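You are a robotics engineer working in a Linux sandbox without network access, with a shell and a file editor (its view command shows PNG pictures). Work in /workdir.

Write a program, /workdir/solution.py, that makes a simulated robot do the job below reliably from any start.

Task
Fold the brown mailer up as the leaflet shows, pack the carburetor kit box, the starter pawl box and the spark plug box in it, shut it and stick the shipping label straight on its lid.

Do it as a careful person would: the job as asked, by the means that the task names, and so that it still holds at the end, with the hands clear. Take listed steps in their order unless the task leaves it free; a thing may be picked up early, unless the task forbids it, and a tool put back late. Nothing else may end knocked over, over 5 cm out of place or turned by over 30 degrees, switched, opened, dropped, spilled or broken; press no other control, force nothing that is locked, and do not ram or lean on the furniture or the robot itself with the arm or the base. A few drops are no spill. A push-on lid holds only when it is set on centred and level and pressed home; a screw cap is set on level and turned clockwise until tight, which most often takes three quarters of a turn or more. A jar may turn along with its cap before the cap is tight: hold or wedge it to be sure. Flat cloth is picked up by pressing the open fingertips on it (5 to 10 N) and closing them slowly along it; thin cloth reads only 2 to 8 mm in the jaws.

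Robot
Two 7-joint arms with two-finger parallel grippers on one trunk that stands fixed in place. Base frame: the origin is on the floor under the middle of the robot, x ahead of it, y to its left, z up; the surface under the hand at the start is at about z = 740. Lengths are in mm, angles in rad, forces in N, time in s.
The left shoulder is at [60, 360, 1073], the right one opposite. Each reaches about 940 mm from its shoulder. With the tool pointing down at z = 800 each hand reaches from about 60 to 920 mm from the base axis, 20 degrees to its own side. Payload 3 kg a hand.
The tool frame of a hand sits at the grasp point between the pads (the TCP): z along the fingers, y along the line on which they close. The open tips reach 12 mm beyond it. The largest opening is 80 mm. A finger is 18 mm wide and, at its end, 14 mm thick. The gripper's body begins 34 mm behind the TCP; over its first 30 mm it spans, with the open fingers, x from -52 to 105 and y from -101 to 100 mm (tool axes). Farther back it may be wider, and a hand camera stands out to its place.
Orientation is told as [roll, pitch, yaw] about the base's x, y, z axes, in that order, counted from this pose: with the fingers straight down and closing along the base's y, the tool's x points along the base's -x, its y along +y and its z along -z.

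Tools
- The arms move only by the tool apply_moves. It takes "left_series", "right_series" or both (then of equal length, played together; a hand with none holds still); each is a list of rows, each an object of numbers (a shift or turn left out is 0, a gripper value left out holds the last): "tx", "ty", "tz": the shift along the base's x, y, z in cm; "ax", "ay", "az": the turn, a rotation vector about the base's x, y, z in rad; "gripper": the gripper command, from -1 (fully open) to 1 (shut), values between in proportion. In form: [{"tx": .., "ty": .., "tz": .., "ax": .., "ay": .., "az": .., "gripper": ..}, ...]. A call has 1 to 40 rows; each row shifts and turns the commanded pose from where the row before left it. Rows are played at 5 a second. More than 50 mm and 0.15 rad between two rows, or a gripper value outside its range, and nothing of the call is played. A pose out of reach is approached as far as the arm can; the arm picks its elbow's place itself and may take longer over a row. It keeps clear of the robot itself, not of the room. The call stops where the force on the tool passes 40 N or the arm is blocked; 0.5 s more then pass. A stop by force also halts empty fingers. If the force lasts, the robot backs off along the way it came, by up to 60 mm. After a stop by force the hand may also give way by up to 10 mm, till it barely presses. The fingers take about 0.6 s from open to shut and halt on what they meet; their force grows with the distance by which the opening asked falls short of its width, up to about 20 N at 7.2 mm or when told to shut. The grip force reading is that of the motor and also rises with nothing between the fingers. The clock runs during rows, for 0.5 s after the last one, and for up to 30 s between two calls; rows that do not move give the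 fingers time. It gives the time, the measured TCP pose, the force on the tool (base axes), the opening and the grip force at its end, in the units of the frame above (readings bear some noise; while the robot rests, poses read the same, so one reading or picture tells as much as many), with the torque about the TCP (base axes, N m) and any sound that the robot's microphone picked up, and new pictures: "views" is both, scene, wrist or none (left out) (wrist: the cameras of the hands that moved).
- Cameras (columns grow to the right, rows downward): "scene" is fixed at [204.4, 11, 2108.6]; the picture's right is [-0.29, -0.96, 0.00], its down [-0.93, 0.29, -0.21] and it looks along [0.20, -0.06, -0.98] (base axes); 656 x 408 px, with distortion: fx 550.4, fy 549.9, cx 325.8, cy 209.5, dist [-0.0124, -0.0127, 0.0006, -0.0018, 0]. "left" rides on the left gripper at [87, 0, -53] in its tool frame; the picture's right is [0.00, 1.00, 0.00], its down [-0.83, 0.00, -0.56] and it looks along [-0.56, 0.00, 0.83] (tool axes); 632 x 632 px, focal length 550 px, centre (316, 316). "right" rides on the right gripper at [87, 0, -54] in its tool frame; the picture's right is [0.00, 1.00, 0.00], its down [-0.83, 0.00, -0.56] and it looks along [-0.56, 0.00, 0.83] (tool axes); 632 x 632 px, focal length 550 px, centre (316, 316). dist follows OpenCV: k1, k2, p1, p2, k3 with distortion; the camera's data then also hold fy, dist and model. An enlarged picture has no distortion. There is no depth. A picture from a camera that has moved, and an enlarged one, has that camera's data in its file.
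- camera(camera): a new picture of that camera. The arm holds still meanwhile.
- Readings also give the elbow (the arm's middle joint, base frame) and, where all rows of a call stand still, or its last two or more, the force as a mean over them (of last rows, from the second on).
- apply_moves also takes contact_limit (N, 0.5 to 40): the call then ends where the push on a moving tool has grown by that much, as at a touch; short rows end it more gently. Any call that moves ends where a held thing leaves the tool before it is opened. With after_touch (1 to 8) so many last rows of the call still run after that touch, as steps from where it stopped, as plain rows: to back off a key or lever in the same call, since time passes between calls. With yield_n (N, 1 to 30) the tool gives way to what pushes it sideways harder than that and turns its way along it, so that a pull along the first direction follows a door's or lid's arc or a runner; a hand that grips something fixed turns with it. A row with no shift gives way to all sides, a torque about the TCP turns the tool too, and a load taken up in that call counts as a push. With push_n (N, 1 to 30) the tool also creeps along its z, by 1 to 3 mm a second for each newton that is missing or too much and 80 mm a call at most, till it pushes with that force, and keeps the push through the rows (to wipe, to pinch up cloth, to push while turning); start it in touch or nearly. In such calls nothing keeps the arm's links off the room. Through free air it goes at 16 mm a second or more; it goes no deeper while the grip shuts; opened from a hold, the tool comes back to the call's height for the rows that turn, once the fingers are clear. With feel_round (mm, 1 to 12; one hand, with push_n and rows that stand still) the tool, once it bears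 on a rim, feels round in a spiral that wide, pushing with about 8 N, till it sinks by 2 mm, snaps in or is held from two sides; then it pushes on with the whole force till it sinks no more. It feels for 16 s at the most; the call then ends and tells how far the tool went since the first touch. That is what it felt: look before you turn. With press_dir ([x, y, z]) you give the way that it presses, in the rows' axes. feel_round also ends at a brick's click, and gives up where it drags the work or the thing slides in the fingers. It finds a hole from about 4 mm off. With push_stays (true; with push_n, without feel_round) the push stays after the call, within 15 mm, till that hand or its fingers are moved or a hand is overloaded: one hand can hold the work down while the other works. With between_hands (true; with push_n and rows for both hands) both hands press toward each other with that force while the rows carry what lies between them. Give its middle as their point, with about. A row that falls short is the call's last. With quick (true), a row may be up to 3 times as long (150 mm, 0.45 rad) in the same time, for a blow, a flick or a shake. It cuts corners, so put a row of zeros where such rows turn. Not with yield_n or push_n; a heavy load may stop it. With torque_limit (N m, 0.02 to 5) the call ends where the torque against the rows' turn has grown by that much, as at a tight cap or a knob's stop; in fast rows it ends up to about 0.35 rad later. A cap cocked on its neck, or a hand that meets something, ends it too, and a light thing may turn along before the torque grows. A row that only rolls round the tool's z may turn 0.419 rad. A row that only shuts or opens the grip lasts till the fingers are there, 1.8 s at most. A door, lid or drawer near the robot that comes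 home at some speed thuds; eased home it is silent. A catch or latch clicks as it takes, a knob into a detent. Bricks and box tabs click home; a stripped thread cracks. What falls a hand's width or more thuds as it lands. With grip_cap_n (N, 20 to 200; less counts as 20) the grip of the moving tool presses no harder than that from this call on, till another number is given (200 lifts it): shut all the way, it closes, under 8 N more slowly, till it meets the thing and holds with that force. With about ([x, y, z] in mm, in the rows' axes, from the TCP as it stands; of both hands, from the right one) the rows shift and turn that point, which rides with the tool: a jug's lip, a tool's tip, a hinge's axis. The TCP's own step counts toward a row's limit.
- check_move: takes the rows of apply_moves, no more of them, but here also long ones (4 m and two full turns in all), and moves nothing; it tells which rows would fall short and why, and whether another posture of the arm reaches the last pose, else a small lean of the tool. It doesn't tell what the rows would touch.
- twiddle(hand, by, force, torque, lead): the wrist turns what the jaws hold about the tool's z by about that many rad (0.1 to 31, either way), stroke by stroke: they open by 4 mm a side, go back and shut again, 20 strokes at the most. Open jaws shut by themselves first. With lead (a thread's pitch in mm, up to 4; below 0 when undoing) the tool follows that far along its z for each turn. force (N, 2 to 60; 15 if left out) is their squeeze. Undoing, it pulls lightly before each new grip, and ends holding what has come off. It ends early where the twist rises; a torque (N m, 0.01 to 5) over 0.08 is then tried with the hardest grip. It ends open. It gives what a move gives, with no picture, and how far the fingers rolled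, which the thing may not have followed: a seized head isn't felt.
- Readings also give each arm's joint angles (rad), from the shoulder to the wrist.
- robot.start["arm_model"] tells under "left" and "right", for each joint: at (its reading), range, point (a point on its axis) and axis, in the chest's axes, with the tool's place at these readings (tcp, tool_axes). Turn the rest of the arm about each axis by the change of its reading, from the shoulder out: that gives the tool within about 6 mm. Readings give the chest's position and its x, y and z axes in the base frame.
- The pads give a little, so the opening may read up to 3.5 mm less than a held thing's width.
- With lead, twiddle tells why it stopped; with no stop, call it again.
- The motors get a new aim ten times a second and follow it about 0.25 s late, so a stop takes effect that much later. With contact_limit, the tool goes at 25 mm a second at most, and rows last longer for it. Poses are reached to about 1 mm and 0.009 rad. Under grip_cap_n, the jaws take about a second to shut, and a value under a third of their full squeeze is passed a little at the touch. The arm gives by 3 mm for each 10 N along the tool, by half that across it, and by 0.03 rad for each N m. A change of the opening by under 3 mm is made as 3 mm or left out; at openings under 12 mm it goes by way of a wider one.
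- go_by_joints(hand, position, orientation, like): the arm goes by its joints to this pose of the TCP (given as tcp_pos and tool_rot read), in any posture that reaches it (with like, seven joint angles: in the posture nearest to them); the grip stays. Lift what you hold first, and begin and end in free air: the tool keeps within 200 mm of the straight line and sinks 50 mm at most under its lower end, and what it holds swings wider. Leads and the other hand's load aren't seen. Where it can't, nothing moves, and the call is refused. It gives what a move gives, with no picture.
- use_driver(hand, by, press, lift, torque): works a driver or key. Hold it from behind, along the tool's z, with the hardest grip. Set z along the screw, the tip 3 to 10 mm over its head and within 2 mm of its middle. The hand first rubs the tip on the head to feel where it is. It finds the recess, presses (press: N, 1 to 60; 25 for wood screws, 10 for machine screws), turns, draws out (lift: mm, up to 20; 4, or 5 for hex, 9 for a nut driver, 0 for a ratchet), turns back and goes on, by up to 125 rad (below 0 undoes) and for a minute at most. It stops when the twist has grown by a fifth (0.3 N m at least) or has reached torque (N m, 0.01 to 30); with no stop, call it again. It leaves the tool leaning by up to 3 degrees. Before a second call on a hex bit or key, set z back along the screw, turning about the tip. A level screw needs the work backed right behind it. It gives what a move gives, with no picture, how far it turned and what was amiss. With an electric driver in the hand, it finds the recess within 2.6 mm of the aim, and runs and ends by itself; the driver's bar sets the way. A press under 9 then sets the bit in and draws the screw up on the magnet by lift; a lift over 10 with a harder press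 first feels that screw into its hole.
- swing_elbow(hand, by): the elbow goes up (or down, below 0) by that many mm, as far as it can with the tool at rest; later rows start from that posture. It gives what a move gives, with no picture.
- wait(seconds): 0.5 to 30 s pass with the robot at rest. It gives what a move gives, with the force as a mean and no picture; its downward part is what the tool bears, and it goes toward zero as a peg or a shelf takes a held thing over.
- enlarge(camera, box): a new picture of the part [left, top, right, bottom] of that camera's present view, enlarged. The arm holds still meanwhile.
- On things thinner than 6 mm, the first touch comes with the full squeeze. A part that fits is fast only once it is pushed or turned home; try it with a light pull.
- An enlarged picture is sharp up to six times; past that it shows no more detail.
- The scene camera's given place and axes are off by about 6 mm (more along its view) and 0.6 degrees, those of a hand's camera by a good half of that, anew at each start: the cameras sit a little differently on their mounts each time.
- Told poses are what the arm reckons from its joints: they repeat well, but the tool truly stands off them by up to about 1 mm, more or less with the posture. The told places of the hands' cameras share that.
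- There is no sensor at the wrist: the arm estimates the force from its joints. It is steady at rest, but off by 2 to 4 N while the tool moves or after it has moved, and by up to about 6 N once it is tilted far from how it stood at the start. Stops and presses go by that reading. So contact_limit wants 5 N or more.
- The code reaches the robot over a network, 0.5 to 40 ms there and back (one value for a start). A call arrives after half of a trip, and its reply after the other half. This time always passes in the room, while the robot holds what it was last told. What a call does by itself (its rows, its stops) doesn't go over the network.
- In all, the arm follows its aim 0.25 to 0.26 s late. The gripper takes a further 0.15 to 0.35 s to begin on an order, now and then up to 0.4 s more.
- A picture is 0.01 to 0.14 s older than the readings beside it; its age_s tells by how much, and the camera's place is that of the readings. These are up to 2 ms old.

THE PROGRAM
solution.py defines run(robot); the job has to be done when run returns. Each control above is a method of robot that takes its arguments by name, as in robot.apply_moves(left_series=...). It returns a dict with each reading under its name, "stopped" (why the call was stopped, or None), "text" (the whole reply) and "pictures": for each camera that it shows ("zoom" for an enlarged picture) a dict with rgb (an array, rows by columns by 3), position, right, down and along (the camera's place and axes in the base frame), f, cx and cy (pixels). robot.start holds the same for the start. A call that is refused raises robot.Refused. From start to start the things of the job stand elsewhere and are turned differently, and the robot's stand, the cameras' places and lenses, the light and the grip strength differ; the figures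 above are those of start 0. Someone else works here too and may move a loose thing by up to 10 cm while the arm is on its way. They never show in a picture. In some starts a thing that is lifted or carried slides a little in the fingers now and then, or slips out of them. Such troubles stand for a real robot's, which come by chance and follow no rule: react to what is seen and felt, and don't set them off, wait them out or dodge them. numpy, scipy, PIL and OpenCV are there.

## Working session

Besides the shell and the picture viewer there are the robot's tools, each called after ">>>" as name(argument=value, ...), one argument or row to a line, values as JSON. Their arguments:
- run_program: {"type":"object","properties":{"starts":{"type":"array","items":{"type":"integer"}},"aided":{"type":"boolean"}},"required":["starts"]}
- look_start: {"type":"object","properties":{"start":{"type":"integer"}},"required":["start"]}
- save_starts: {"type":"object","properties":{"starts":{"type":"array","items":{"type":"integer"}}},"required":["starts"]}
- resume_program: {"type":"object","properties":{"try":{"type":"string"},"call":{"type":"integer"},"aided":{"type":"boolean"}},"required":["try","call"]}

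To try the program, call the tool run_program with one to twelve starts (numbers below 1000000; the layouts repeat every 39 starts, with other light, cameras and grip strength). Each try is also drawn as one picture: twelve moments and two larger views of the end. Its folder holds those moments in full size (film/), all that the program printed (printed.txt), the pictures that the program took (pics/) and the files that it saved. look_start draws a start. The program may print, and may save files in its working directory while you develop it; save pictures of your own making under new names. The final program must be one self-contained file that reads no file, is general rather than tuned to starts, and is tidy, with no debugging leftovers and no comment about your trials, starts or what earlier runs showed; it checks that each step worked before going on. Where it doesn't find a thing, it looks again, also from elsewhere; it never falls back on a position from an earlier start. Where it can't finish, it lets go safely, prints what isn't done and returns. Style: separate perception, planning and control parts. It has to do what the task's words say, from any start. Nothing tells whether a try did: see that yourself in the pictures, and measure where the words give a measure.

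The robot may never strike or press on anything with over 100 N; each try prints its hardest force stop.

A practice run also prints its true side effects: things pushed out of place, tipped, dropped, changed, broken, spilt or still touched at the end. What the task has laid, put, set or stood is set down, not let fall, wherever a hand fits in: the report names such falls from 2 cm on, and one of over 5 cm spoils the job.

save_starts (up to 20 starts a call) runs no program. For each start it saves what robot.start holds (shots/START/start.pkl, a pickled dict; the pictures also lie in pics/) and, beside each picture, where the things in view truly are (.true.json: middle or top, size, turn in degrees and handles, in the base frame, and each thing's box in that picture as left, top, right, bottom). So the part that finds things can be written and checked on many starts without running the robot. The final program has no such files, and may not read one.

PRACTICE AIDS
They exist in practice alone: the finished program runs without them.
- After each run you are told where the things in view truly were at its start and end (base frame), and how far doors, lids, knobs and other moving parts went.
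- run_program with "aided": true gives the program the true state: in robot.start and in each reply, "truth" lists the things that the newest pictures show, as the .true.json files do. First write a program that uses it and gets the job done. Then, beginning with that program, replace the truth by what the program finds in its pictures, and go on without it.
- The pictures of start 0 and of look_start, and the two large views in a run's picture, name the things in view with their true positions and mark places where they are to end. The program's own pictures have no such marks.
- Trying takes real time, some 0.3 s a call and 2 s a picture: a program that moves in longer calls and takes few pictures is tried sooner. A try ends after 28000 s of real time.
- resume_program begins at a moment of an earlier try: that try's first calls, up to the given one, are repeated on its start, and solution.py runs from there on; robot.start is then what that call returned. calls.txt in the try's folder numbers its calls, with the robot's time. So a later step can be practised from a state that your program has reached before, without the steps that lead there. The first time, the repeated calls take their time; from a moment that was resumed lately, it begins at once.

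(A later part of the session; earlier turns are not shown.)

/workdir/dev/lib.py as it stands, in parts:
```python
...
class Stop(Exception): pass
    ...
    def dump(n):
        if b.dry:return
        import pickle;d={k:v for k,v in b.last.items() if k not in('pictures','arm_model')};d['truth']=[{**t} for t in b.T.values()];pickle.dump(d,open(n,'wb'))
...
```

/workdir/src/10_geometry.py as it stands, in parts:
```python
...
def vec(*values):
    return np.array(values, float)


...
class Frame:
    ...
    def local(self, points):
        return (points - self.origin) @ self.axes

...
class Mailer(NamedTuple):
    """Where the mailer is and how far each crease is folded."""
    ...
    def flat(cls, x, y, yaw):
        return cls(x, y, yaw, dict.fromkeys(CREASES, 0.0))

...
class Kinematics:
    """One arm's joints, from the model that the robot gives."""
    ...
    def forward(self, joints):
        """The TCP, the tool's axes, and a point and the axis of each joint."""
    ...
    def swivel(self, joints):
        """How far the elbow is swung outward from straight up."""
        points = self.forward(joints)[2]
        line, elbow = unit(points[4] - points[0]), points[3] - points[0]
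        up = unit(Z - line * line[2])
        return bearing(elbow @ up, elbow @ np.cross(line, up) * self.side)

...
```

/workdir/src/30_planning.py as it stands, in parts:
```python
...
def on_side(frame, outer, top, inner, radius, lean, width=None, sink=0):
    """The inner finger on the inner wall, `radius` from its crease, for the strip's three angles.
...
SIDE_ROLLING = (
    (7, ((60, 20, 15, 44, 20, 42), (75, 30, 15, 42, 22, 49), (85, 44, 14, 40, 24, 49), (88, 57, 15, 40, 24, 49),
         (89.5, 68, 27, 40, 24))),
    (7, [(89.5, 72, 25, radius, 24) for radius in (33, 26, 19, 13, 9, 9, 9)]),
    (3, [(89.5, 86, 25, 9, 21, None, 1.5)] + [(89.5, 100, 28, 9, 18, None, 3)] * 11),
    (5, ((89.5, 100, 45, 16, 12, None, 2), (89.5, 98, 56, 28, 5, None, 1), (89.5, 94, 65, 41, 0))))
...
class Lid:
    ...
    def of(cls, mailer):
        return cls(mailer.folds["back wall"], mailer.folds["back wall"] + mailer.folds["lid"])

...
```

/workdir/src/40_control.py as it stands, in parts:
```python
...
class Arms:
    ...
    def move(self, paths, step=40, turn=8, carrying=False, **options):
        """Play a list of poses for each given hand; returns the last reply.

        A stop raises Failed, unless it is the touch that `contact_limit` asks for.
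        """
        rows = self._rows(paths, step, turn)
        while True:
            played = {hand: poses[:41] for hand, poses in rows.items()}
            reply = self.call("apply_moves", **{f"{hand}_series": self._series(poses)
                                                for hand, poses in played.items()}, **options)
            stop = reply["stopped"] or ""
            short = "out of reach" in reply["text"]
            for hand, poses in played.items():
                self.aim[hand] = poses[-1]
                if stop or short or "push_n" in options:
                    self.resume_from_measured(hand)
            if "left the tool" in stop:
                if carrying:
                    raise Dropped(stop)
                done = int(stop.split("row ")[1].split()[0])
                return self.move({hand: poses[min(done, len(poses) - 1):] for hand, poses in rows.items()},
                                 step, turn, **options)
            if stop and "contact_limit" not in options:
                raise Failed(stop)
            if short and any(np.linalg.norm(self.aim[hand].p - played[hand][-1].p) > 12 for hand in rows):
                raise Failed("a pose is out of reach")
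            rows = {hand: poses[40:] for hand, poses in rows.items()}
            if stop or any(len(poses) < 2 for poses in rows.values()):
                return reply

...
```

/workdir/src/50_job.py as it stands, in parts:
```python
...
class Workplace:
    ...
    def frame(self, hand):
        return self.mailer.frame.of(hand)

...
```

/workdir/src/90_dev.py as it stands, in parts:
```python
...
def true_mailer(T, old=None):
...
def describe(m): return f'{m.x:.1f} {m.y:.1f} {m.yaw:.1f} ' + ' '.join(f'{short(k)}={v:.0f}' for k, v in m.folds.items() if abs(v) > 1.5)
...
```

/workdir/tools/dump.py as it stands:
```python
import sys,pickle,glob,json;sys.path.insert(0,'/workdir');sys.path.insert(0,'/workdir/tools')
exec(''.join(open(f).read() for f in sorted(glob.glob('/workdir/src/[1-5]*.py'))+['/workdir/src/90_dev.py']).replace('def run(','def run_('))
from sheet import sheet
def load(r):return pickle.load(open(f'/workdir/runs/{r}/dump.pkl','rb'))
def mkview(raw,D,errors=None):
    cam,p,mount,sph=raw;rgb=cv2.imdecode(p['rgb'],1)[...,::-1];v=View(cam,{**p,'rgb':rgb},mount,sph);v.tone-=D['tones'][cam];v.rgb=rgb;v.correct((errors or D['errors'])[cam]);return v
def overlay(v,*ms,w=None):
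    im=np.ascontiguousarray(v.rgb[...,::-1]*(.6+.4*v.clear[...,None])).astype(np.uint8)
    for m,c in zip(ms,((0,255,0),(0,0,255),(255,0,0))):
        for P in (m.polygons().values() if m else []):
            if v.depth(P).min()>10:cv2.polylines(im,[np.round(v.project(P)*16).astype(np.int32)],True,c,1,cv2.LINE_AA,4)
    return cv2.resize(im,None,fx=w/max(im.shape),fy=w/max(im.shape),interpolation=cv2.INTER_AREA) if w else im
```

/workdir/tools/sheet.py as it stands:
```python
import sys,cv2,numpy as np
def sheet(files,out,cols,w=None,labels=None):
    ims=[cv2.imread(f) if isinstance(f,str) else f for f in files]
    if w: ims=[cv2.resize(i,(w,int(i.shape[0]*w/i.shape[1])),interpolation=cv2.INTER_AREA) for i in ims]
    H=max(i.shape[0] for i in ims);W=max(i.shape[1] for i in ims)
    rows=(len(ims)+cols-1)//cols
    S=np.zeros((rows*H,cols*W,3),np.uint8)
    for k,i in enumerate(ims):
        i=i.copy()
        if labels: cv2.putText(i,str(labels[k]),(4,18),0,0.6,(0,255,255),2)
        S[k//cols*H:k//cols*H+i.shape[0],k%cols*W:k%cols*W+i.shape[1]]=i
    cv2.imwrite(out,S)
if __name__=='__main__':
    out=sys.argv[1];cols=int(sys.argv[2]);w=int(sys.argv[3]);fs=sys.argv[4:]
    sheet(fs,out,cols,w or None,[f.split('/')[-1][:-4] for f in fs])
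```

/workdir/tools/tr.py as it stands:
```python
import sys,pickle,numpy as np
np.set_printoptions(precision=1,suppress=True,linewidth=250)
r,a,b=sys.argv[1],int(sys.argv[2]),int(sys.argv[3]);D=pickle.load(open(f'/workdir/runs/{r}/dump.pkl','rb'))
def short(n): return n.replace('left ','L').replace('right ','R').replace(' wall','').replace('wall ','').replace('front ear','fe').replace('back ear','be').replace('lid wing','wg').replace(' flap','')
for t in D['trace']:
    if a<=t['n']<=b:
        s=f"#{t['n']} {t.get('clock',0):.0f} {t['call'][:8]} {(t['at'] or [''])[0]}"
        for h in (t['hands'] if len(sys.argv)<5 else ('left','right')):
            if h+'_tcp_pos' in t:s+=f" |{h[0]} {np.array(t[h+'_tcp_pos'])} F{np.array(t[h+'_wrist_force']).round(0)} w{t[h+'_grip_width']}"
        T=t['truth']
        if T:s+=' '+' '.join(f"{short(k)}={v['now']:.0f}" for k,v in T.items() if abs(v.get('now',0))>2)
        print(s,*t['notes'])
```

```bash
cd /workdir && python3 tools/tr.py 069_start19 162 274 | grep -v "go_by\|camera\|enlarge" | sed 's/apply_mo //;s/Rfe=-8//;s/Lfe=-8//;s/lid=-22//' | cut -c1-170; cat dev/side.py
```

```text
#162 243 fold_back_wall:1658 |l [640.   62.1 775.4] F[-1. -2.  1.] w13.9 front=84 back=52  
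#163 249 fold_back_wall:1659 |l [507.1  59.5 786. ] F[11.  1. 18.] w13.9 back=136 front=84 lid=-43 Lbe=-3  
#164 260 wait fold_back_wall:1661 back=138 front=84 lid=-47 Lbe=-6  
#165 266 fold_back_wall:1662 |l [704.5  65.5 909.3] F[-3. -2.  0.] w13.9 front=84 back=75   
#166 268 fold_back_wall:1665 |l [677.4 293.7 928.3] F[-2. -2. -0.] w13.9 front=84 back=75   
#167 270 fold_back_wall:1666 |r [442.2  43.2 886.2] F[-0. -0. -2.] w0.0 front=84  back=75  
#175 281 fold_ear:1681 |r [ 474.4 -225.5  927.2] F[ 1. -0.  0.] w79.5  
#177 283 press:1426 |l [485.3 276.7 927.3] F[-1. -2.  1.] w80.0 
#179 286 press:1427 |l [465.1 214.9 773.3] F[-0. -2.  0.] w80.0 
#180 289 press:1428 |l [465.7 214.8 756.8] F[-2. -1. 12.] w80.0 
#181 290 press:1428 |l [465.7 214.8 756.8] F[ 1. -1. 11.] w80.0 
#182 292 fold_ear:1687 |r [ 522.3 -113.7  785.5] F[1. 0. 1.] w79.5 
#183 298 fold_ear:1688 |r [505.9  12.3 785.1] F[-0. -1.  0.] w79.6 back=68 Rbe=148  front=84 
#184 304 wait fold_ear:1689 back=68 Rbe=148  front=84 
#185 307 fold_ear:1690 |r [492.1 -53.1 787.3] F[-0.  2.  0.] w79.5 Rbe=87  back=68 
#186 308 fold_ear:1692 |r [481.1 -57.  851.2] F[1. 1. 0.] w79.5 Rbe=87   back=68
#189 313 fold_ear:1695 |l [464.1 214.3 883.9] F[ 1. -2. -1.] w80.0  
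#193 315 fold_ear:1681 |r [ 474.4 -225.4  927.4] F[1. 0. 1.] w0.0  
#195 319 pinch:1433 |l [464.6 214.2 883.4] F[ 0. -2. -0.] w40.0   front=84 Rbe=87
#197 323 pinch:1434 |l [403.5  93.2 787.7] F[-1. -2.  1.] w36.0  front=84  back=68 Rbe=87
#198 326 pinch:1435 |l [402.6  92.8 787.9] F[-1. -2.  0.] w2.8  front=85  back=68 Rbe=87
#199 327 fold_ear:1686 |l [402.5  92.7 787.8] F[-1. -0. 12.] w2.8  front=85  back=68 Rbe=87
#200 328 fold_ear:1687 |r [ 378.7 -106.5  787.2] F[2. 0. 2.] w0.0   front=85 Rbe=87
#201 334 fold_ear:1688 |r [442.1 -36.2 787.4] F[ 1. -0. -2.] w0.0 Rfe=151  front=85 Rbe=87 back=68
#202 340 wait fold_ear:1689 Rfe=151  front=85 Rbe=87 back=68
#203 342 fold_ear:1690 |r [ 440.3 -106.1  788. ] F[ 0.  2. -0.] w0.0 Rfe=89  front=85 Rbe=87
#204 344 fold_ear:1692 |r [ 440.1 -106.2  852.6] F[ 0.  2. -0.] w0.0  front=85 Rfe=89 Rbe=87
#206 349 unpinch:1441 |l [395.2  93.  881.6] F[-1. -1. -0.] w29.8  front=84 back=68 Rfe=89
#210 351 fold_ear:1681 |l [395.3  92.9 881.5] F[-1. -1.  0.] w79.8  front=84 back=68 Rfe=89
#212 354 press:1426 |r [ 474.3 -225.5  927.2] F[-0.  1.  0.] w79.6  Rfe=89
#214 356 press:1427 |r [ 480.2 -162.   773.3] F[1. 1. 0.] w79.6 Rfe=89 Rbe=87
#215 359 press:1428 |r [ 480.2 -161.6  757. ] F[-2. -2. 13.] w79.6 Rfe=89 Rbe=87
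#216 361 press:1428 |r [ 480.2 -161.7  757. ] F[ 1. -0. 12.] w79.6 Rfe=89 Rbe=87
#217 362 fold_ear:1687 |l [512.8 172.7 785.4] F[-0. -0.  1.] w79.8 Rfe=89 Rbe=87
#218 368 fold_ear:1688 |l [507.2  43.4 785.3] F[-1. -1.  0.] w79.9 back=66 Lbe=150 Rfe=89 front=84 Rbe=87 
#219 375 wait fold_ear:1689 back=66 Lbe=150 Rfe=89 front=84 Rbe=87 
#220 377 fold_ear:1690 |l [486.8 106.  787.4] F[-1. -2.  0.] w79.8 Lbe=88 back=66  Rfe=89 Rbe=87
#221 378 fold_ear:1692 |l [475.1 110.6 851.2] F[-1. -1. -0.] w79.8 Lbe=88 Rfe=89 Rbe=87  back=66
#224 384 fold_ear:1695 |r [ 479.1 -162.9  883.7] F[0. 1. 0.] w79.6 Rbe=87 Rfe=89 Lbe=88
#228 385 fold_ear:1681 |l [485.2 277.7 927.3] F[-2. -1.  0.] w0.0 Rbe=87 Rfe=89 Lbe=88
#231 391 pinch:1433 |r [ 479.1 -162.5  883.2] F[-0.  0. -0.] w39.6 Rbe=87  Rfe=89 front=84 Lbe=88
#233 394 pinch:1434 |r [408.  -45.4 787.8] F[-0.  0.  2.] w35.6 Rfe=89 front=84 Rbe=87  back=66 Lbe=88
#234 398 pinch:1435 |r [408.1 -45.5 787.8] F[-0.  0.  2.] w2.8 Rfe=89 front=85 Rbe=87  back=66 Lbe=88
#235 398 fold_ear:1686 |r [408.2 -45.3 787.6] F[-1. -3. 10.] w2.8 Rfe=89 front=85 Rbe=87  back=66 Lbe=88
#236 400 fold_ear:1687 |l [367.6 151.  787.3] F[-2. -3.  2.] w0.0  Rfe=89 front=85 Rbe=87 Lbe=88
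#237 405 fold_ear:1688 |l [436.3  86.8 787. ] F[ 1. -1.  1.] w0.0 Lfe=153 Rfe=89 front=85 Lbe=88 Rbe=87 back=66
#238 412 wait fold_ear:1689 Lfe=153 Rfe=89 front=85 Lbe=88 Rbe=87 back=66
#239 414 fold_ear:1690 |l [428.  156.  787.3] F[ 1. -2.  1.] w0.0 Lfe=90 Rfe=89 front=85 Lbe=88 Rbe=87
#240 415 fold_ear:1692 |l [428.2 156.5 852.4] F[-0. -2. -1.] w0.0 Rfe=89 front=85 Lfe=90 Lbe=88 Rbe=87
#242 421 unpinch:1441 |r [399.6 -46.5 881.7] F[-0.  0. -1.] w29.8 Rfe=89 front=84 Rbe=87 back=66 Lfe=90
#246 422 roll_side:1725 |l [485.5 278.5 926.7] F[-1. -0.  1.] w36.0 Rfe=89 front=84 Rbe=87 back=66 Lfe=90
#248 426 pinch:1433 |r [399.6 -46.5 881.4] F[0. 1. 0.] w39.8 Rfe=89 front=84 Rbe=87 back=66 Lfe=90
#250 428 pinch:1434 |r [408.  -45.6 787.7] F[0. 2. 2.] w35.8 Rfe=89 front=84 Rbe=87 back=66 Lfe=90
#251 431 pinch:1435 |r [408.2 -45.7 787.7] F[0. 2. 2.] w2.8 Rfe=89 front=85 Rbe=87 back=66 Lfe=90
#255 434 raise_side:1704 |l [464.5 279.6 790.7] F[0. 6. 0.] w35.2 |r [408.2 -58.4 792.5] F[-2. -5.  2.] w2.8 Rfe=88 front=85 Router=11 Rbe=86 back=66
#256 436 raise_side:1707 |l [464.2 270.3 790.8] F[ 0.  1. -0.] w35.8 |r [407.7 -46.3 788. ] F[-0. -1.  2.] w2.8 Rfe=88 Linner=10 front=85 Ltop=10 Rbe=86 Louter=20 Lfe=90
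#257 438 raise_side:1709 |l [465.6 225.5 836.5] F[0. 2. 0.] w35.9 Rfe=88 Linner=11 Ltop=12 front=85 Louter=46 Rbe=86 Lbe=88 Lfe=90
#258 443 roll_side:1731 |l [464.4 257.9 808.5] F[-2. -2.  1.] w36.0 Rfe=88 front=85 Louter=40 Rbe=86 Lfe=90 Lbe=88
#259 446 unpinch:1441 |r [399.9 -46.6 881.4] F[-0.  0.  0.] w29.8 Rfe=88 Louter=40 front=84 Lfe=90 Lbe=88 Rbe=86
#260 447 square_back_wall:1714 |r [399.8 -46.5 881.4] F[-0.  1.  1.] w80.0 Rfe=88 Louter=40 front=84 Lfe=90 Lbe=88 Rbe=86
#263 452 square_back_wall:1715 |r [ 529.2 -115.4  830.3] F[-1.  1.  1.] w80.0 Rbe=86 Rfe=88 Louter=40 Lfe=90
#264 454 square_back_wall:1717 |r [ 528.6 -113.9  820.3] F[-1.  1. 12.] w80.0 Rbe=90 Rfe=88 Louter=39 Lfe=90
#265 456 square_back_wall:1719 |r [ 499.6 -115.6  811.6] F[-1. -1. 11.] w79.9 Rbe=90 Rfe=88 Louter=39 Lfe=90
#269 458 roll_side:1736 |l [469.  224.5 837.9] F[-4.  2.  4.] w35.8 Linner=4 Rbe=90 Ltop=4 Rfe=88 Louter=54
#270 463 roll_side:1738 |l [473.5 108.2 808.4] F[-3.  0.  4.] w53.6 Ltop=69 Linner=24 Louter=90 Lfe=90 Lbe=90 Rbe=92 Rfe=88
#271 465 roll_side:1738 |l [473.4 122.7 817. ] F[-0. -4.  1.] w20.5 Ltop=72 Linner=19 Louter=87 Lfe=90 Lbe=90 Rbe=95 Rfe=88
#272 468 roll_side:1738 |l [473.2 121.  817. ] F[-4. -1. 29.] w18.6 Ltop=82 Linner=12 Louter=87 Lfe=90 Lbe=90 Rbe=95 Rfe=88
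#273 469 roll_side:1738 |l [474.1 120.3 817.8] F[ 0. -1.  5.] w18.1 Ltop=80 Linner=16 Louter=87 Lfe=90 Lbe=89 Rbe=92 Rfe=88 STOP stopped in row 3 (left hand): the force o
#274 471 back_off:1460 |l [474.  121.4 818.2] F[-2. -1.  3.] w41.9 Ltop=67 Linner=15 Louter=90 Lfe=90 Lbe=90 Rbe=92 Rfe=88
def on_side(F,phi,top,inner,r,lam,w=None,dz=0):
    """the inner finger on the inner wall, r from its crease; without w the outer finger backs the outer wall"""
    e=lambda a:A(cos(a),sin(a));psi=phi+top+inner;K=A(99,1.4)+65*e(phi)+6.5*e(phi+top)
    if psi<90-lam: q,at=K+61.8*e(psi),lambda w:(0,w/2+13.3,TIP-61.8+r)
    else: q,at=K+r*e(psi)+1.4*e(psi-90),lambda w:(0,w/2+13.3*(psi<180-lam),TIP)
    if w is None:w=(101.9+q[1]*cos(phi)-q[0])/cos(lam)
    return F(q[0],0,q[1]+dz,0,(lam,0),w,at(w))
def ang(b,n,dflt): return dflt if b.dry else b.T[n]['now']
def raise_side(b,h,G):
    o=OTHER[h];F=G.of(h);b.travel(h,F(255,0,130,0,(20,0),36))
    E=lambda u,z:F(u,0,z,0,(20,0),36,(0,18+13.3,TIP-16))
    b.move(**{o:[pin(G,r,0) for r in(4,8,12,12,12,12)],h:[E(250,z) for z in(110,100,90,80)]+[E(242,65),E(224,65)]},step=10,turn=4)
    b.move(**{o:[pin(G,r,0) for r in(8,4,0)],h:[E(u,65) for u in(223,220,216)]},turn=2)
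    b.go(h,[on_side(F,*k) for k in((35,8,7,46,20,36),(45,13,12,46,20,36))],step=8,views='wrist');rep(b,'raised',h)
def press_ear(b,o,G):
    th=ang(b,'back wall',68);C=lambda t,dz=0:G(96.5,61.7+60.3*cos(t)-33*sin(t)-2,1.4+60.3*sin(t)+33*cos(t)+dz,0,(0,-8),80,(0,46.6,TIP))
    b.travel(o,[C(th,70)+G.d(0,-25,0),C(th,35)]);b.go(o,C(th,8),step=9);kw=dict(push_n=14,push_stays=True,press_dir=[0,0,-1])
    b.stay(o,7,**kw);d=b.cmd[o].p-C(th).p;b.go(o,[C(t)+d for t in np.linspace(th,92,8)[1:]]+[C(92)+d],views='both',**kw);rep(b,f'ear pressed {d}',o);b.show([o])
def roll_side(b,h,F):
    F=F.of(h);S=lambda *k,**kw:on_side(F,*k,**kw)
    def go(P,step=7):
        r=b.go(h,P,views='wrist',step=step,turn=5);a=b.ang(h+' outer wall',h+' wall top',h+' inner wall')
        print(b.n,F.inv(b.pose(h).p),round(P[-1].w,1),a,F.R.T@b.force(h),r[h+'_grip_width'],r[h+'_grasp_force'],F.inv(A(*b.T['brown mailer']['centre']))[:2],[l[:90] for l in r['text'].split('\n') if 'click' in l or 'sound' in l])
        return a[1] or 0
    go([S(60,20,15,44,20,42),S(75,30,15,42,22,49),S(85,44,14,40,24,49),S(88,57,15,40,24,49),S(89.5,68,27,40,24)])
    go([S(89.5,72,25,r,24) for r in(33,26,19,13,9,9,9)])
    go([S(89.5,86,25,9,21,dz=-1.5),S(89.5,100,28,9,18,dz=-3)]+[S(89.5,100,28,9,18,dz=-3)]*10,3)
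    go([S(89.5,100,45,16,12,dz=-2),S(89.5,98,56,28,5,dz=-1),S(89.5,94,65,41,0)],5)
    Q=lambda z,w:F(100.9-max(w,9.3)/2,0,z,0,w=w)
    go([Q(28,19),Q(28,15),Q(28.5,12),Q(28.5,12)]);t=go([Q(28.5,0)]*5)
    if t<84:t=go([Q(24,0),Q(21,0),Q(19,0),Q(17,0)])
    if t<84:t=go([Q(19,7)]*5)
    if t<84:t=go([Q(17,7),Q(15,7)])
    if t<84:t=go([Q(17,12)]*5)
    go([b.cmd[h].grip(30)]*4);go([F(95.8,0,130,0,w=30)],25)
    if ang(b,h+' inner wall',90)+ang(b,h+' wall top',90)<168:raise Stop('not locked')
def sides(b,G):
    st=dict(front=85,back=68,lid=-22,fear=90,bear=90);b.card(G,**st)
    raise_side(b,'right',G);F=G.of('right')
    b.go('right',[on_side(F,*k) for k in((60,15,15,44,18,36),(80,20,15,42,12,36),(60,13,12,44,18,36),(40,9,9,46,20,36),(32,6,6,46,20,36))],step=10)
    unpinch(b,'left',G);press_ear(b,'left',here(b).of('left'));st.update(back=90);b.card(G,**st)
    F=here(b);b.go('right',on_side(F,45,13,12,46,20,36),step=8);roll_side(b,'right',F);second(b,G)
def second(b,G):
    F=here(b);st=dict(front=85,back=86,lid=-22,fear=90,bear=90,outerR=90,topR=90,innerR=90);b.card(G,**st)
    lift(b,'left',70);b.travel('left',F.of('left')(255,0,150,0,(20,0),36));b.cam('scene');rep(b,'first side')
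    G=pinch(b,'right');G=shift(b,'right',G,10,-60);b.card(G,**st);raise_side(b,'left',G);roll_side(b,'left',G);unpinch(b,'right',G)
```

```bash
cd /workdir && python3 - <<'E'
exec(open('/workdir/tools/dump.py').read())
for s,n,x in((2,128,402),(14,128,353),(27,94,406),(19,156,473)):
    D=load(f'069_start{s}');st=pickle.load(open(f'/workdir/shots/{s}/start.pkl','rb'));K=Kinematics(st['arm_model']['right'],'right',vec(*st['chest position']))
    t=[t for t in D['trace'] if t['n']==n][0];q=vec(*t['right_joint angles']);P=K.forward(q)[2]-vec(x,t['right_tcp_pos'][1],740);print(s,q,K.swivel(q),P[3],P[4],P[6],vec(*t['left_tcp_pos'])-vec(x,t['right_tcp_pos'][1],740))
E
ls runs/069_start2/film runs/069_start19/film; python3 tools/sheet.py v/a.png 2 0 runs/069_start2/film/{09,10}* runs/069_start19/film/{10,11}*
```

```text
2 [-0.3  0.9  1.   2.3 -1.6  0.8  1.9] 43.34574811855744 [ -57.7 -369.2  493.9] [-35.9 -82.4 226.4] [-49.5  -0.5 115.5] [ 36.2   3.8 209.1]
14 [ 0.1  0.6  0.7  2.4 -1.4  0.5  2. ] 21.191125999309044 [ -72.8 -284.5  559.3] [-28.  -78.5 228. ] [-48.6   0.2 115.8] [ 42.5   6.1 209.9]
27 [-0.2  0.9  1.   2.3 -1.6  0.8  1.9] 43.48540024929441 [ -59.9 -372.7  490. ] [-38.  -83.3 225.4] [-51.5  -0.3 115.3] [ 28.3   4.6 207.2]
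19 [-0.1  1.   0.9  2.1 -1.5  0.8  1.8] 42.27917612887595 [-120.1 -378.9  475.1] [-51.  -86.1 222.6] [-49.6   0.1 114.2] [ 26.1   5.  206.4]
runs/069_start19/film:
00_0s.png
01_19s.png
02_35s.png
03_61s.png
04_88s.png
05_109s.png
06_139s.png
07_176s.png
08_223s.png
09_315s.png
10_395s.png
11_485s.png

runs/069_start2/film:
00_0s.png
01_13s.png
02_27s.png
03_35s.png
04_47s.png
05_60s.png
06_81s.png
07_101s.png
08_120s.png
09_146s.png
10_175s.png
11_200s.png
```

View /workdir/v/a.png

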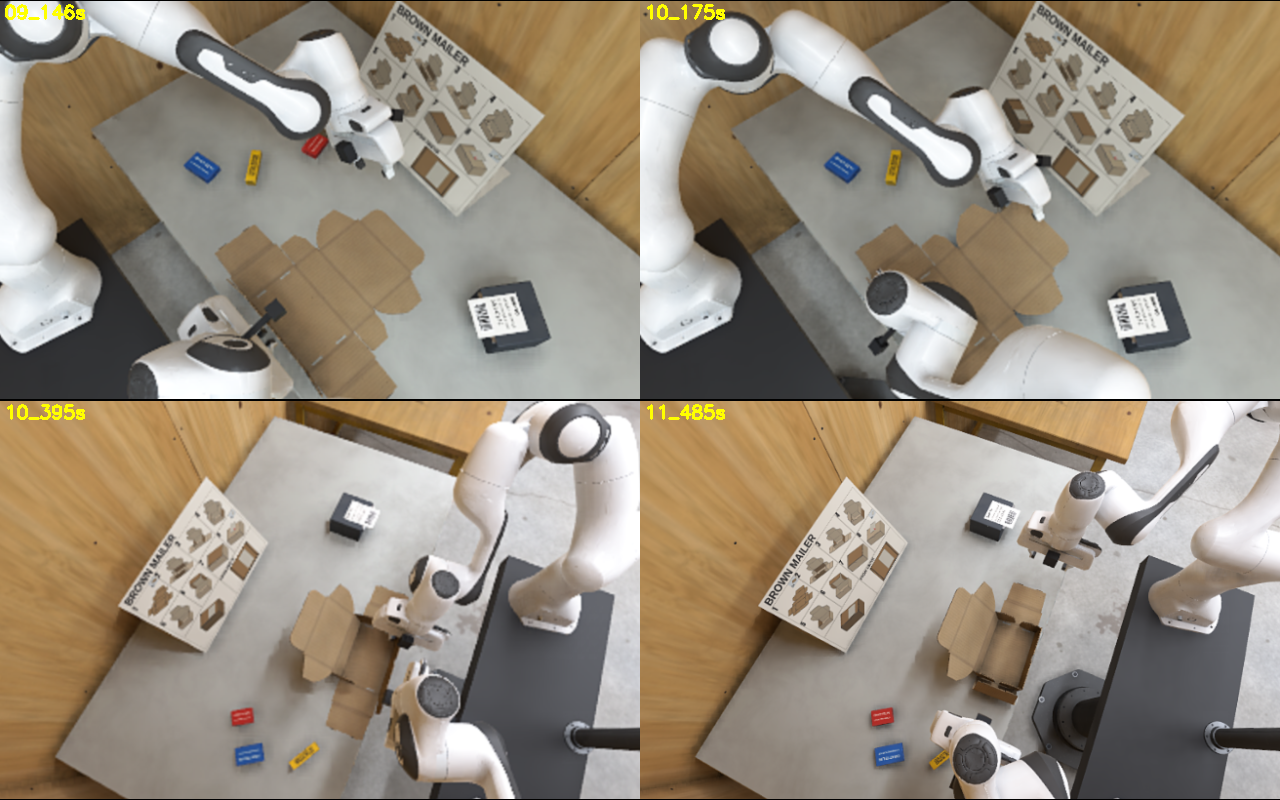

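```bash
cd /workdir && for f in $(grep -l click runs/0[3-6]*/printed.txt | tail -3); do echo $f; grep "^[0-9]* \[" $f | cut -c1-170 | head -24; done; python3 - <<'E'
exec(open('/workdir/tools/dump.py').read())
D=load('069_start19');T={}
for t in D['trace']:
    T.update(t['truth'])
    if 254<=t['n']<=274 and t['truth']:
        m=true_mailer(T);F=m.frame.of('left');print(t['n'],describe(m)[:18],T['brown mailer']['centre'],T['brown mailer']['yaw'],F.local(vec(*t['left_tcp_pos'])) if 'left_tcp_pos' in t else '',t.get('left_grasp_force'))
F=Mailer.flat(0,0,-90).frame.of('left')
for st,keys in SIDE_ROLLING:
    p=on_side(F,*keys[-1]);print(F.local(p.p),p.width)
E
```

```text
runs/062_start24/printed.txt
1 [95.8  0.7 40.3] 0 [90.0, 67.6, 112.4] [-1.1 -0.2  2.1] 9.1 35.3 [-0. -1.] []
2 [95.6  0.8 40.1] 0 [90.3, 69.0, 111.0] [ 4.7 -7.3 34.4] 9.1 35.4 [-0. -1.] []
3 [95.4  1.3 34.8] 7 [89.7, 81.7, 98.6] [ 0.2 -2.5 15.8] 9.6 11.7 [-0. -1.] ['heard: click, click']
4 [95.4  1.4 34.6] 7 [89.8, 82.4, 98.0] [ 1.9 -3.5 25.2] 9.6 11.7 [-0. -1.] []
5 [94.1  1.3 33.6] 12 [90.4, 89.6, 89.8] [ 1.7 -2.  16. ] 12.5 0.1 [-0. -1.] []
6 [94.4  1.2 33.8] 30 [89.5, 89.5, 89.9] [-0.2 -0.5  0.2] 30.5 0.1 [-0. -1.] []
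7 [ 96.2   0.3 140.3] 30 [89.5, 89.5, 89.9] [-1.2 -0.6 -0.8] 30.5 0.0 [-0. -1.] []
254 471.7 26.0 -88.3 f [472.0, 26.0, 742.0] -88.0  None
255 471.3 21.3 -87.7 f [471.0, 21.0, 760.0] -88.0 [258.3   3.5  50.7] 0.0
256 470.8 25.0 -87.7 f [471.0, 25.0, 742.0] -88.0 [245.4   3.   50.8] 0.0
257 471.3 25.3 -88.3 f [471.0, 25.0, 742.0] -88.0 [200.2   0.4  96.5] 0.0
258 472.3 25.3 -88.3 f [472.0, 25.0, 742.0] -88.0 [232.7  -0.9  68.5] 0.1
259 472.3 25.3 -88.3 f [472.0, 25.0, 741.0] -88.0 [232.7  -0.8  68.6] 0.0
260 472.3 25.3 -88.3 f [472.0, 25.0, 741.0] -88.0 [232.7  -0.9  68.6] 0.1
261 472.0 25.3 -88.2 f [472.0, 25.0, 741.0] -88.0 [232.7  -0.5  68.7] 0.2
262 472.0 25.3 -88.2 f [472.0, 25.0, 741.0] -88.0 [232.8  -0.4  68.7] 0.0
263 472.0 25.3 -88.2 f [472.0, 25.0, 741.0] -88.0 [232.8  -0.5  68.7] 0.0
264 472.0 25.3 -88.2 f [472.0, 25.0, 742.0] -88.0 [232.7  -0.7  68.8] 0.1
265 477.0 24.0 -87.8 f [477.0, 24.0, 741.0] -88.0 [234.2  -3.5  68.7] 0.0
266 477.0 24.0 -87.8 f [477.0, 24.0, 741.0] -88.0  None
267 477.0 24.0 -87.8 f [477.0, 24.0, 741.0] -88.0  None
268 477.0 24.0 -87.8 f [477.0, 24.0, 741.0] -88.0  None
269 478.0 24.0 -88.2 f [478.0, 24.0, 741.0] -88.0 [200.7  -2.8  97.9] 0.0
270 478.0 23.7 -88.2 f [478.0, 24.0, 741.0] -88.0 [84.6 -1.9 68.4] 0.2
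271 479.0 22.0 -87.8 f [479.0, 22.0, 741.0] -88.0 [100.8  -1.6  77. ] 1.0
272 479.0 22.0 -87.8 f [479.0, 22.0, 741.0] -88.0 [99.1 -1.9 77. ] 4.9
273 479.0 22.0 -87.8 f [479.0, 22.0, 741.0] -88.0 [98.4 -1.  77.8] 2.4
274 480.0 21.0 -87.7 f [480.0, 21.0, 741.0] -88.0 [100.6  -2.1  78.2] 0.1
[83.   0.  67.4] 53.53915055410411
[98.4  0.  75.9] 19.92038429512477
[97.6  0.  66.8] 18.15666780235371
[89.4  0.  40.6] 25.397329208524113
```

```bash
cd /workdir && for f in $(ls runs/05[4-9]*/printed.txt runs/06[0-4]*/printed.txt); do n=$(grep -c "^[0-9]* \[" $f); [ $n -gt 0 ] && { echo $f; grep "^[0-9]* \[" $f | cut -c1-150 | head -14; }; done | tail -75
```

```text
runs/058_start24/printed.txt
1 [95.7  0.1 35.6] [-0.2  0.2] [89.0, 72.7, 94.2] [-5.9 -0.5  6.5] 29.8 1.2 []
2 [96.6 -0.4 35.9] [-0.2  0.1] [90.0, 68.9, 111.1] [-0.5 -1.5  7.5] 9.1 35.0 []
3 [96.6 -0.3 35.9] [-0.2  0.1] [90.0, 68.7, 111.3] [ 2.1 -3.8 17.3] 9.1 35.3 []
4 [96.6 -0.2 35.9] [-0.5  0.1] [90.0, 68.8, 111.3] [ 4.  -5.3 25.4] 9.1 35.3 []
5 [96.6 -0.1 35.8] [-0.5  0. ] [90.0, 69.0, 111.0] [ 4.5 -8.8 35.4] 9.1 34.8 []
6 [96.6 -0.1 35.8] [-0.5  0. ] [90.0, 69.1, 110.9] [-0.4 -4.4 15.9] 9.1 35.2 []
7 [96.6 -0.4 35.9] [-0.4  0. ] [90.0, 69.0, 111.0] [-4.4 -1.   0.9] 9.1 34.9 []
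8 [96.8 -0.  36. ] [-0.3  2.2] [90.0, 69.2, 110.8] [ 0.4 -0.6  4.2] 9.4 34.5 []
9 [96.6 -0.2 36. ] [-0.2  5. ] [90.0, 69.5, 110.6] [ 1.1 -2.4  5.1] 10.1 34.3 []
10 [96.6  0.1 36. ] [-0.2  5.1] [90.0, 69.4, 110.7] [ 2.6 -4.4 12.1] 10.1 34.9 []
11 [96.6  0.1 36.1] [-0.3  4.9] [89.7, 67.2, 101.3] [-0.5 -0.6  2.7] 30.0 0.1 []
runs/059_start24/printed.txt
1 [96.3 -0.6 37.9] 16 [89.6, 69.8, 104.9] [-1.8 -1.  -0.9] 16.6 1.0 []
2 [96.3 -0.7 38.2] 8.5 [90.0, 69.1, 110.9] [ 1.6 -1.2 -0.6] 9.4 18.7 []
3 [96.6  0.1 35.8] 8.5 [90.0, 69.1, 110.9] [10.5 -7.9 27.5] 9.4 18.2 []
4 [96.1 -0.1 37.5] 8.5 [90.0, 68.8, 111.2] [ 1.9 -2.5 -0.5] 9.4 18.5 []
5 [95.9  0.1 37.8] 16 [89.7, 66.4, 107.9] [-1.6 -0.6 -1.1] 16.6 0.5 []
6 [96.  -0.  37.7] 7.5 [90.1, 67.0, 112.9] [-0.3 -0.9 -0.5] 9.4 8.1 []
7 [96.1  0.2 35.9] 7.5 [90.1, 68.2, 111.8] [ 7.7 -6.7 29.3] 9.4 8.4 []
8 [95.8 -0.  37.5] 7.5 [90.0, 68.2, 111.8] [-0.9 -0.7 -0.6] 9.4 7.7 []
9 [95.7 -0.2 37.6] 16 [89.7, 66.1, 108.4] [-1.4 -1.2 -1.3] 16.6 0.6 []
10 [95.7 -0.4 37.2] 6 [90.1, 66.8, 113.1] [-0.6 -1.  -0.9] 9.1 23.2 []
11 [96.  -0.2 35.8] 6 [90.1, 67.0, 112.9] [ 6.5 -7.5 29.2] 9.1 22.8 []
12 [95.7 -0.3 37.4] 6 [90.1, 66.9, 113.0] [-2.1 -0.4 -0.6] 9.1 22.9 []
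13 [95.5 -0.3 37.8] 30 [89.2, 62.4, 102.7] [-1.6 -0.4  0.2] 30.2 0.1 []
runs/060_start24/printed.txt
2 [83.7 -0.2 68.6] 53.5 [91.4, 78.9, 10.7] [ 2.7 -0.9  3.2] 53.3 0.1 [-10.    1.8] []
3 [98.8 -0.8 76.4] 19.9 [78.5, 87.3, 6.7] [ 0.3 -0.8  0.7] 20.4 1.8 [-9.   1.8] []
4 [96.6 -0.7 75.2] 18.2 [79.2, 93.4, 8.3] [ 0.7 -4.1 21.6] 19.7 8.0 [-9.   1.8] []
runs/061_start24/printed.txt
14 [83.1  0.3 68.7] 53.5 [91.3, 78.7, 11.0] [ 2.8 -1.7  3. ] 53.5 0.1 [-1.  1.] []
15 [98.4 -0.  77.5] 19.9 [87.0, 80.3, 5.8] [ 1.3 -1.7  3.2] 19.7 0.8 [-1.  0.] []
17 [96.8 -0.1 68. ] 18.2 [88.4, 96.2, 39.0] [-1.9 -0.4  4.9] 18.5 2.5 [-1.  0.] []
18 [89.8  0.1 40. ] 25.4 [89.1, 97.5, 62.4] [-1.6  0.4  2.6] 26.2 0.9 [-0. -1.] []
19 [93.6 -0.1 40.5] 12 [89.0, 82.1, 85.7] [-4.9 -1.6  2.8] 17.5 24.4 [ 1. -1.] []
20 [95.6  0.3 41.6] 8 [89.8, 69.5, 108.8] [-2.7 -1.6  6.1] 10.1 11.0 [0. 0.] []
runs/062_start24/printed.txt
1 [95.8  0.7 40.3] 0 [90.0, 67.6, 112.4] [-1.1 -0.2  2.1] 9.1 35.3 [-0. -1.] []
2 [95.6  0.8 40.1] 0 [90.3, 69.0, 111.0] [ 4.7 -7.3 34.4] 9.1 35.4 [-0. -1.] []
3 [95.4  1.3 34.8] 7 [89.7, 81.7, 98.6] [ 0.2 -2.5 15.8] 9.6 11.7 [-0. -1.] ['heard: click, click']
4 [95.4  1.4 34.6] 7 [89.8, 82.4, 98.0] [ 1.9 -3.5 25.2] 9.6 11.7 [-0. -1.] []
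5 [94.1  1.3 33.6] 12 [90.4, 89.6, 89.8] [ 1.7 -2.  16. ] 12.5 0.1 [-0. -1.] []
6 [94.4  1.2 33.8] 30 [89.5, 89.5, 89.9] [-0.2 -0.5  0.2] 30.5 0.1 [-0. -1.] []
7 [ 96.2   0.3 140.3] 30 [89.5, 89.5, 89.9] [-1.2 -0.6 -0.8] 30.5 0.0 [-0. -1.] []
```

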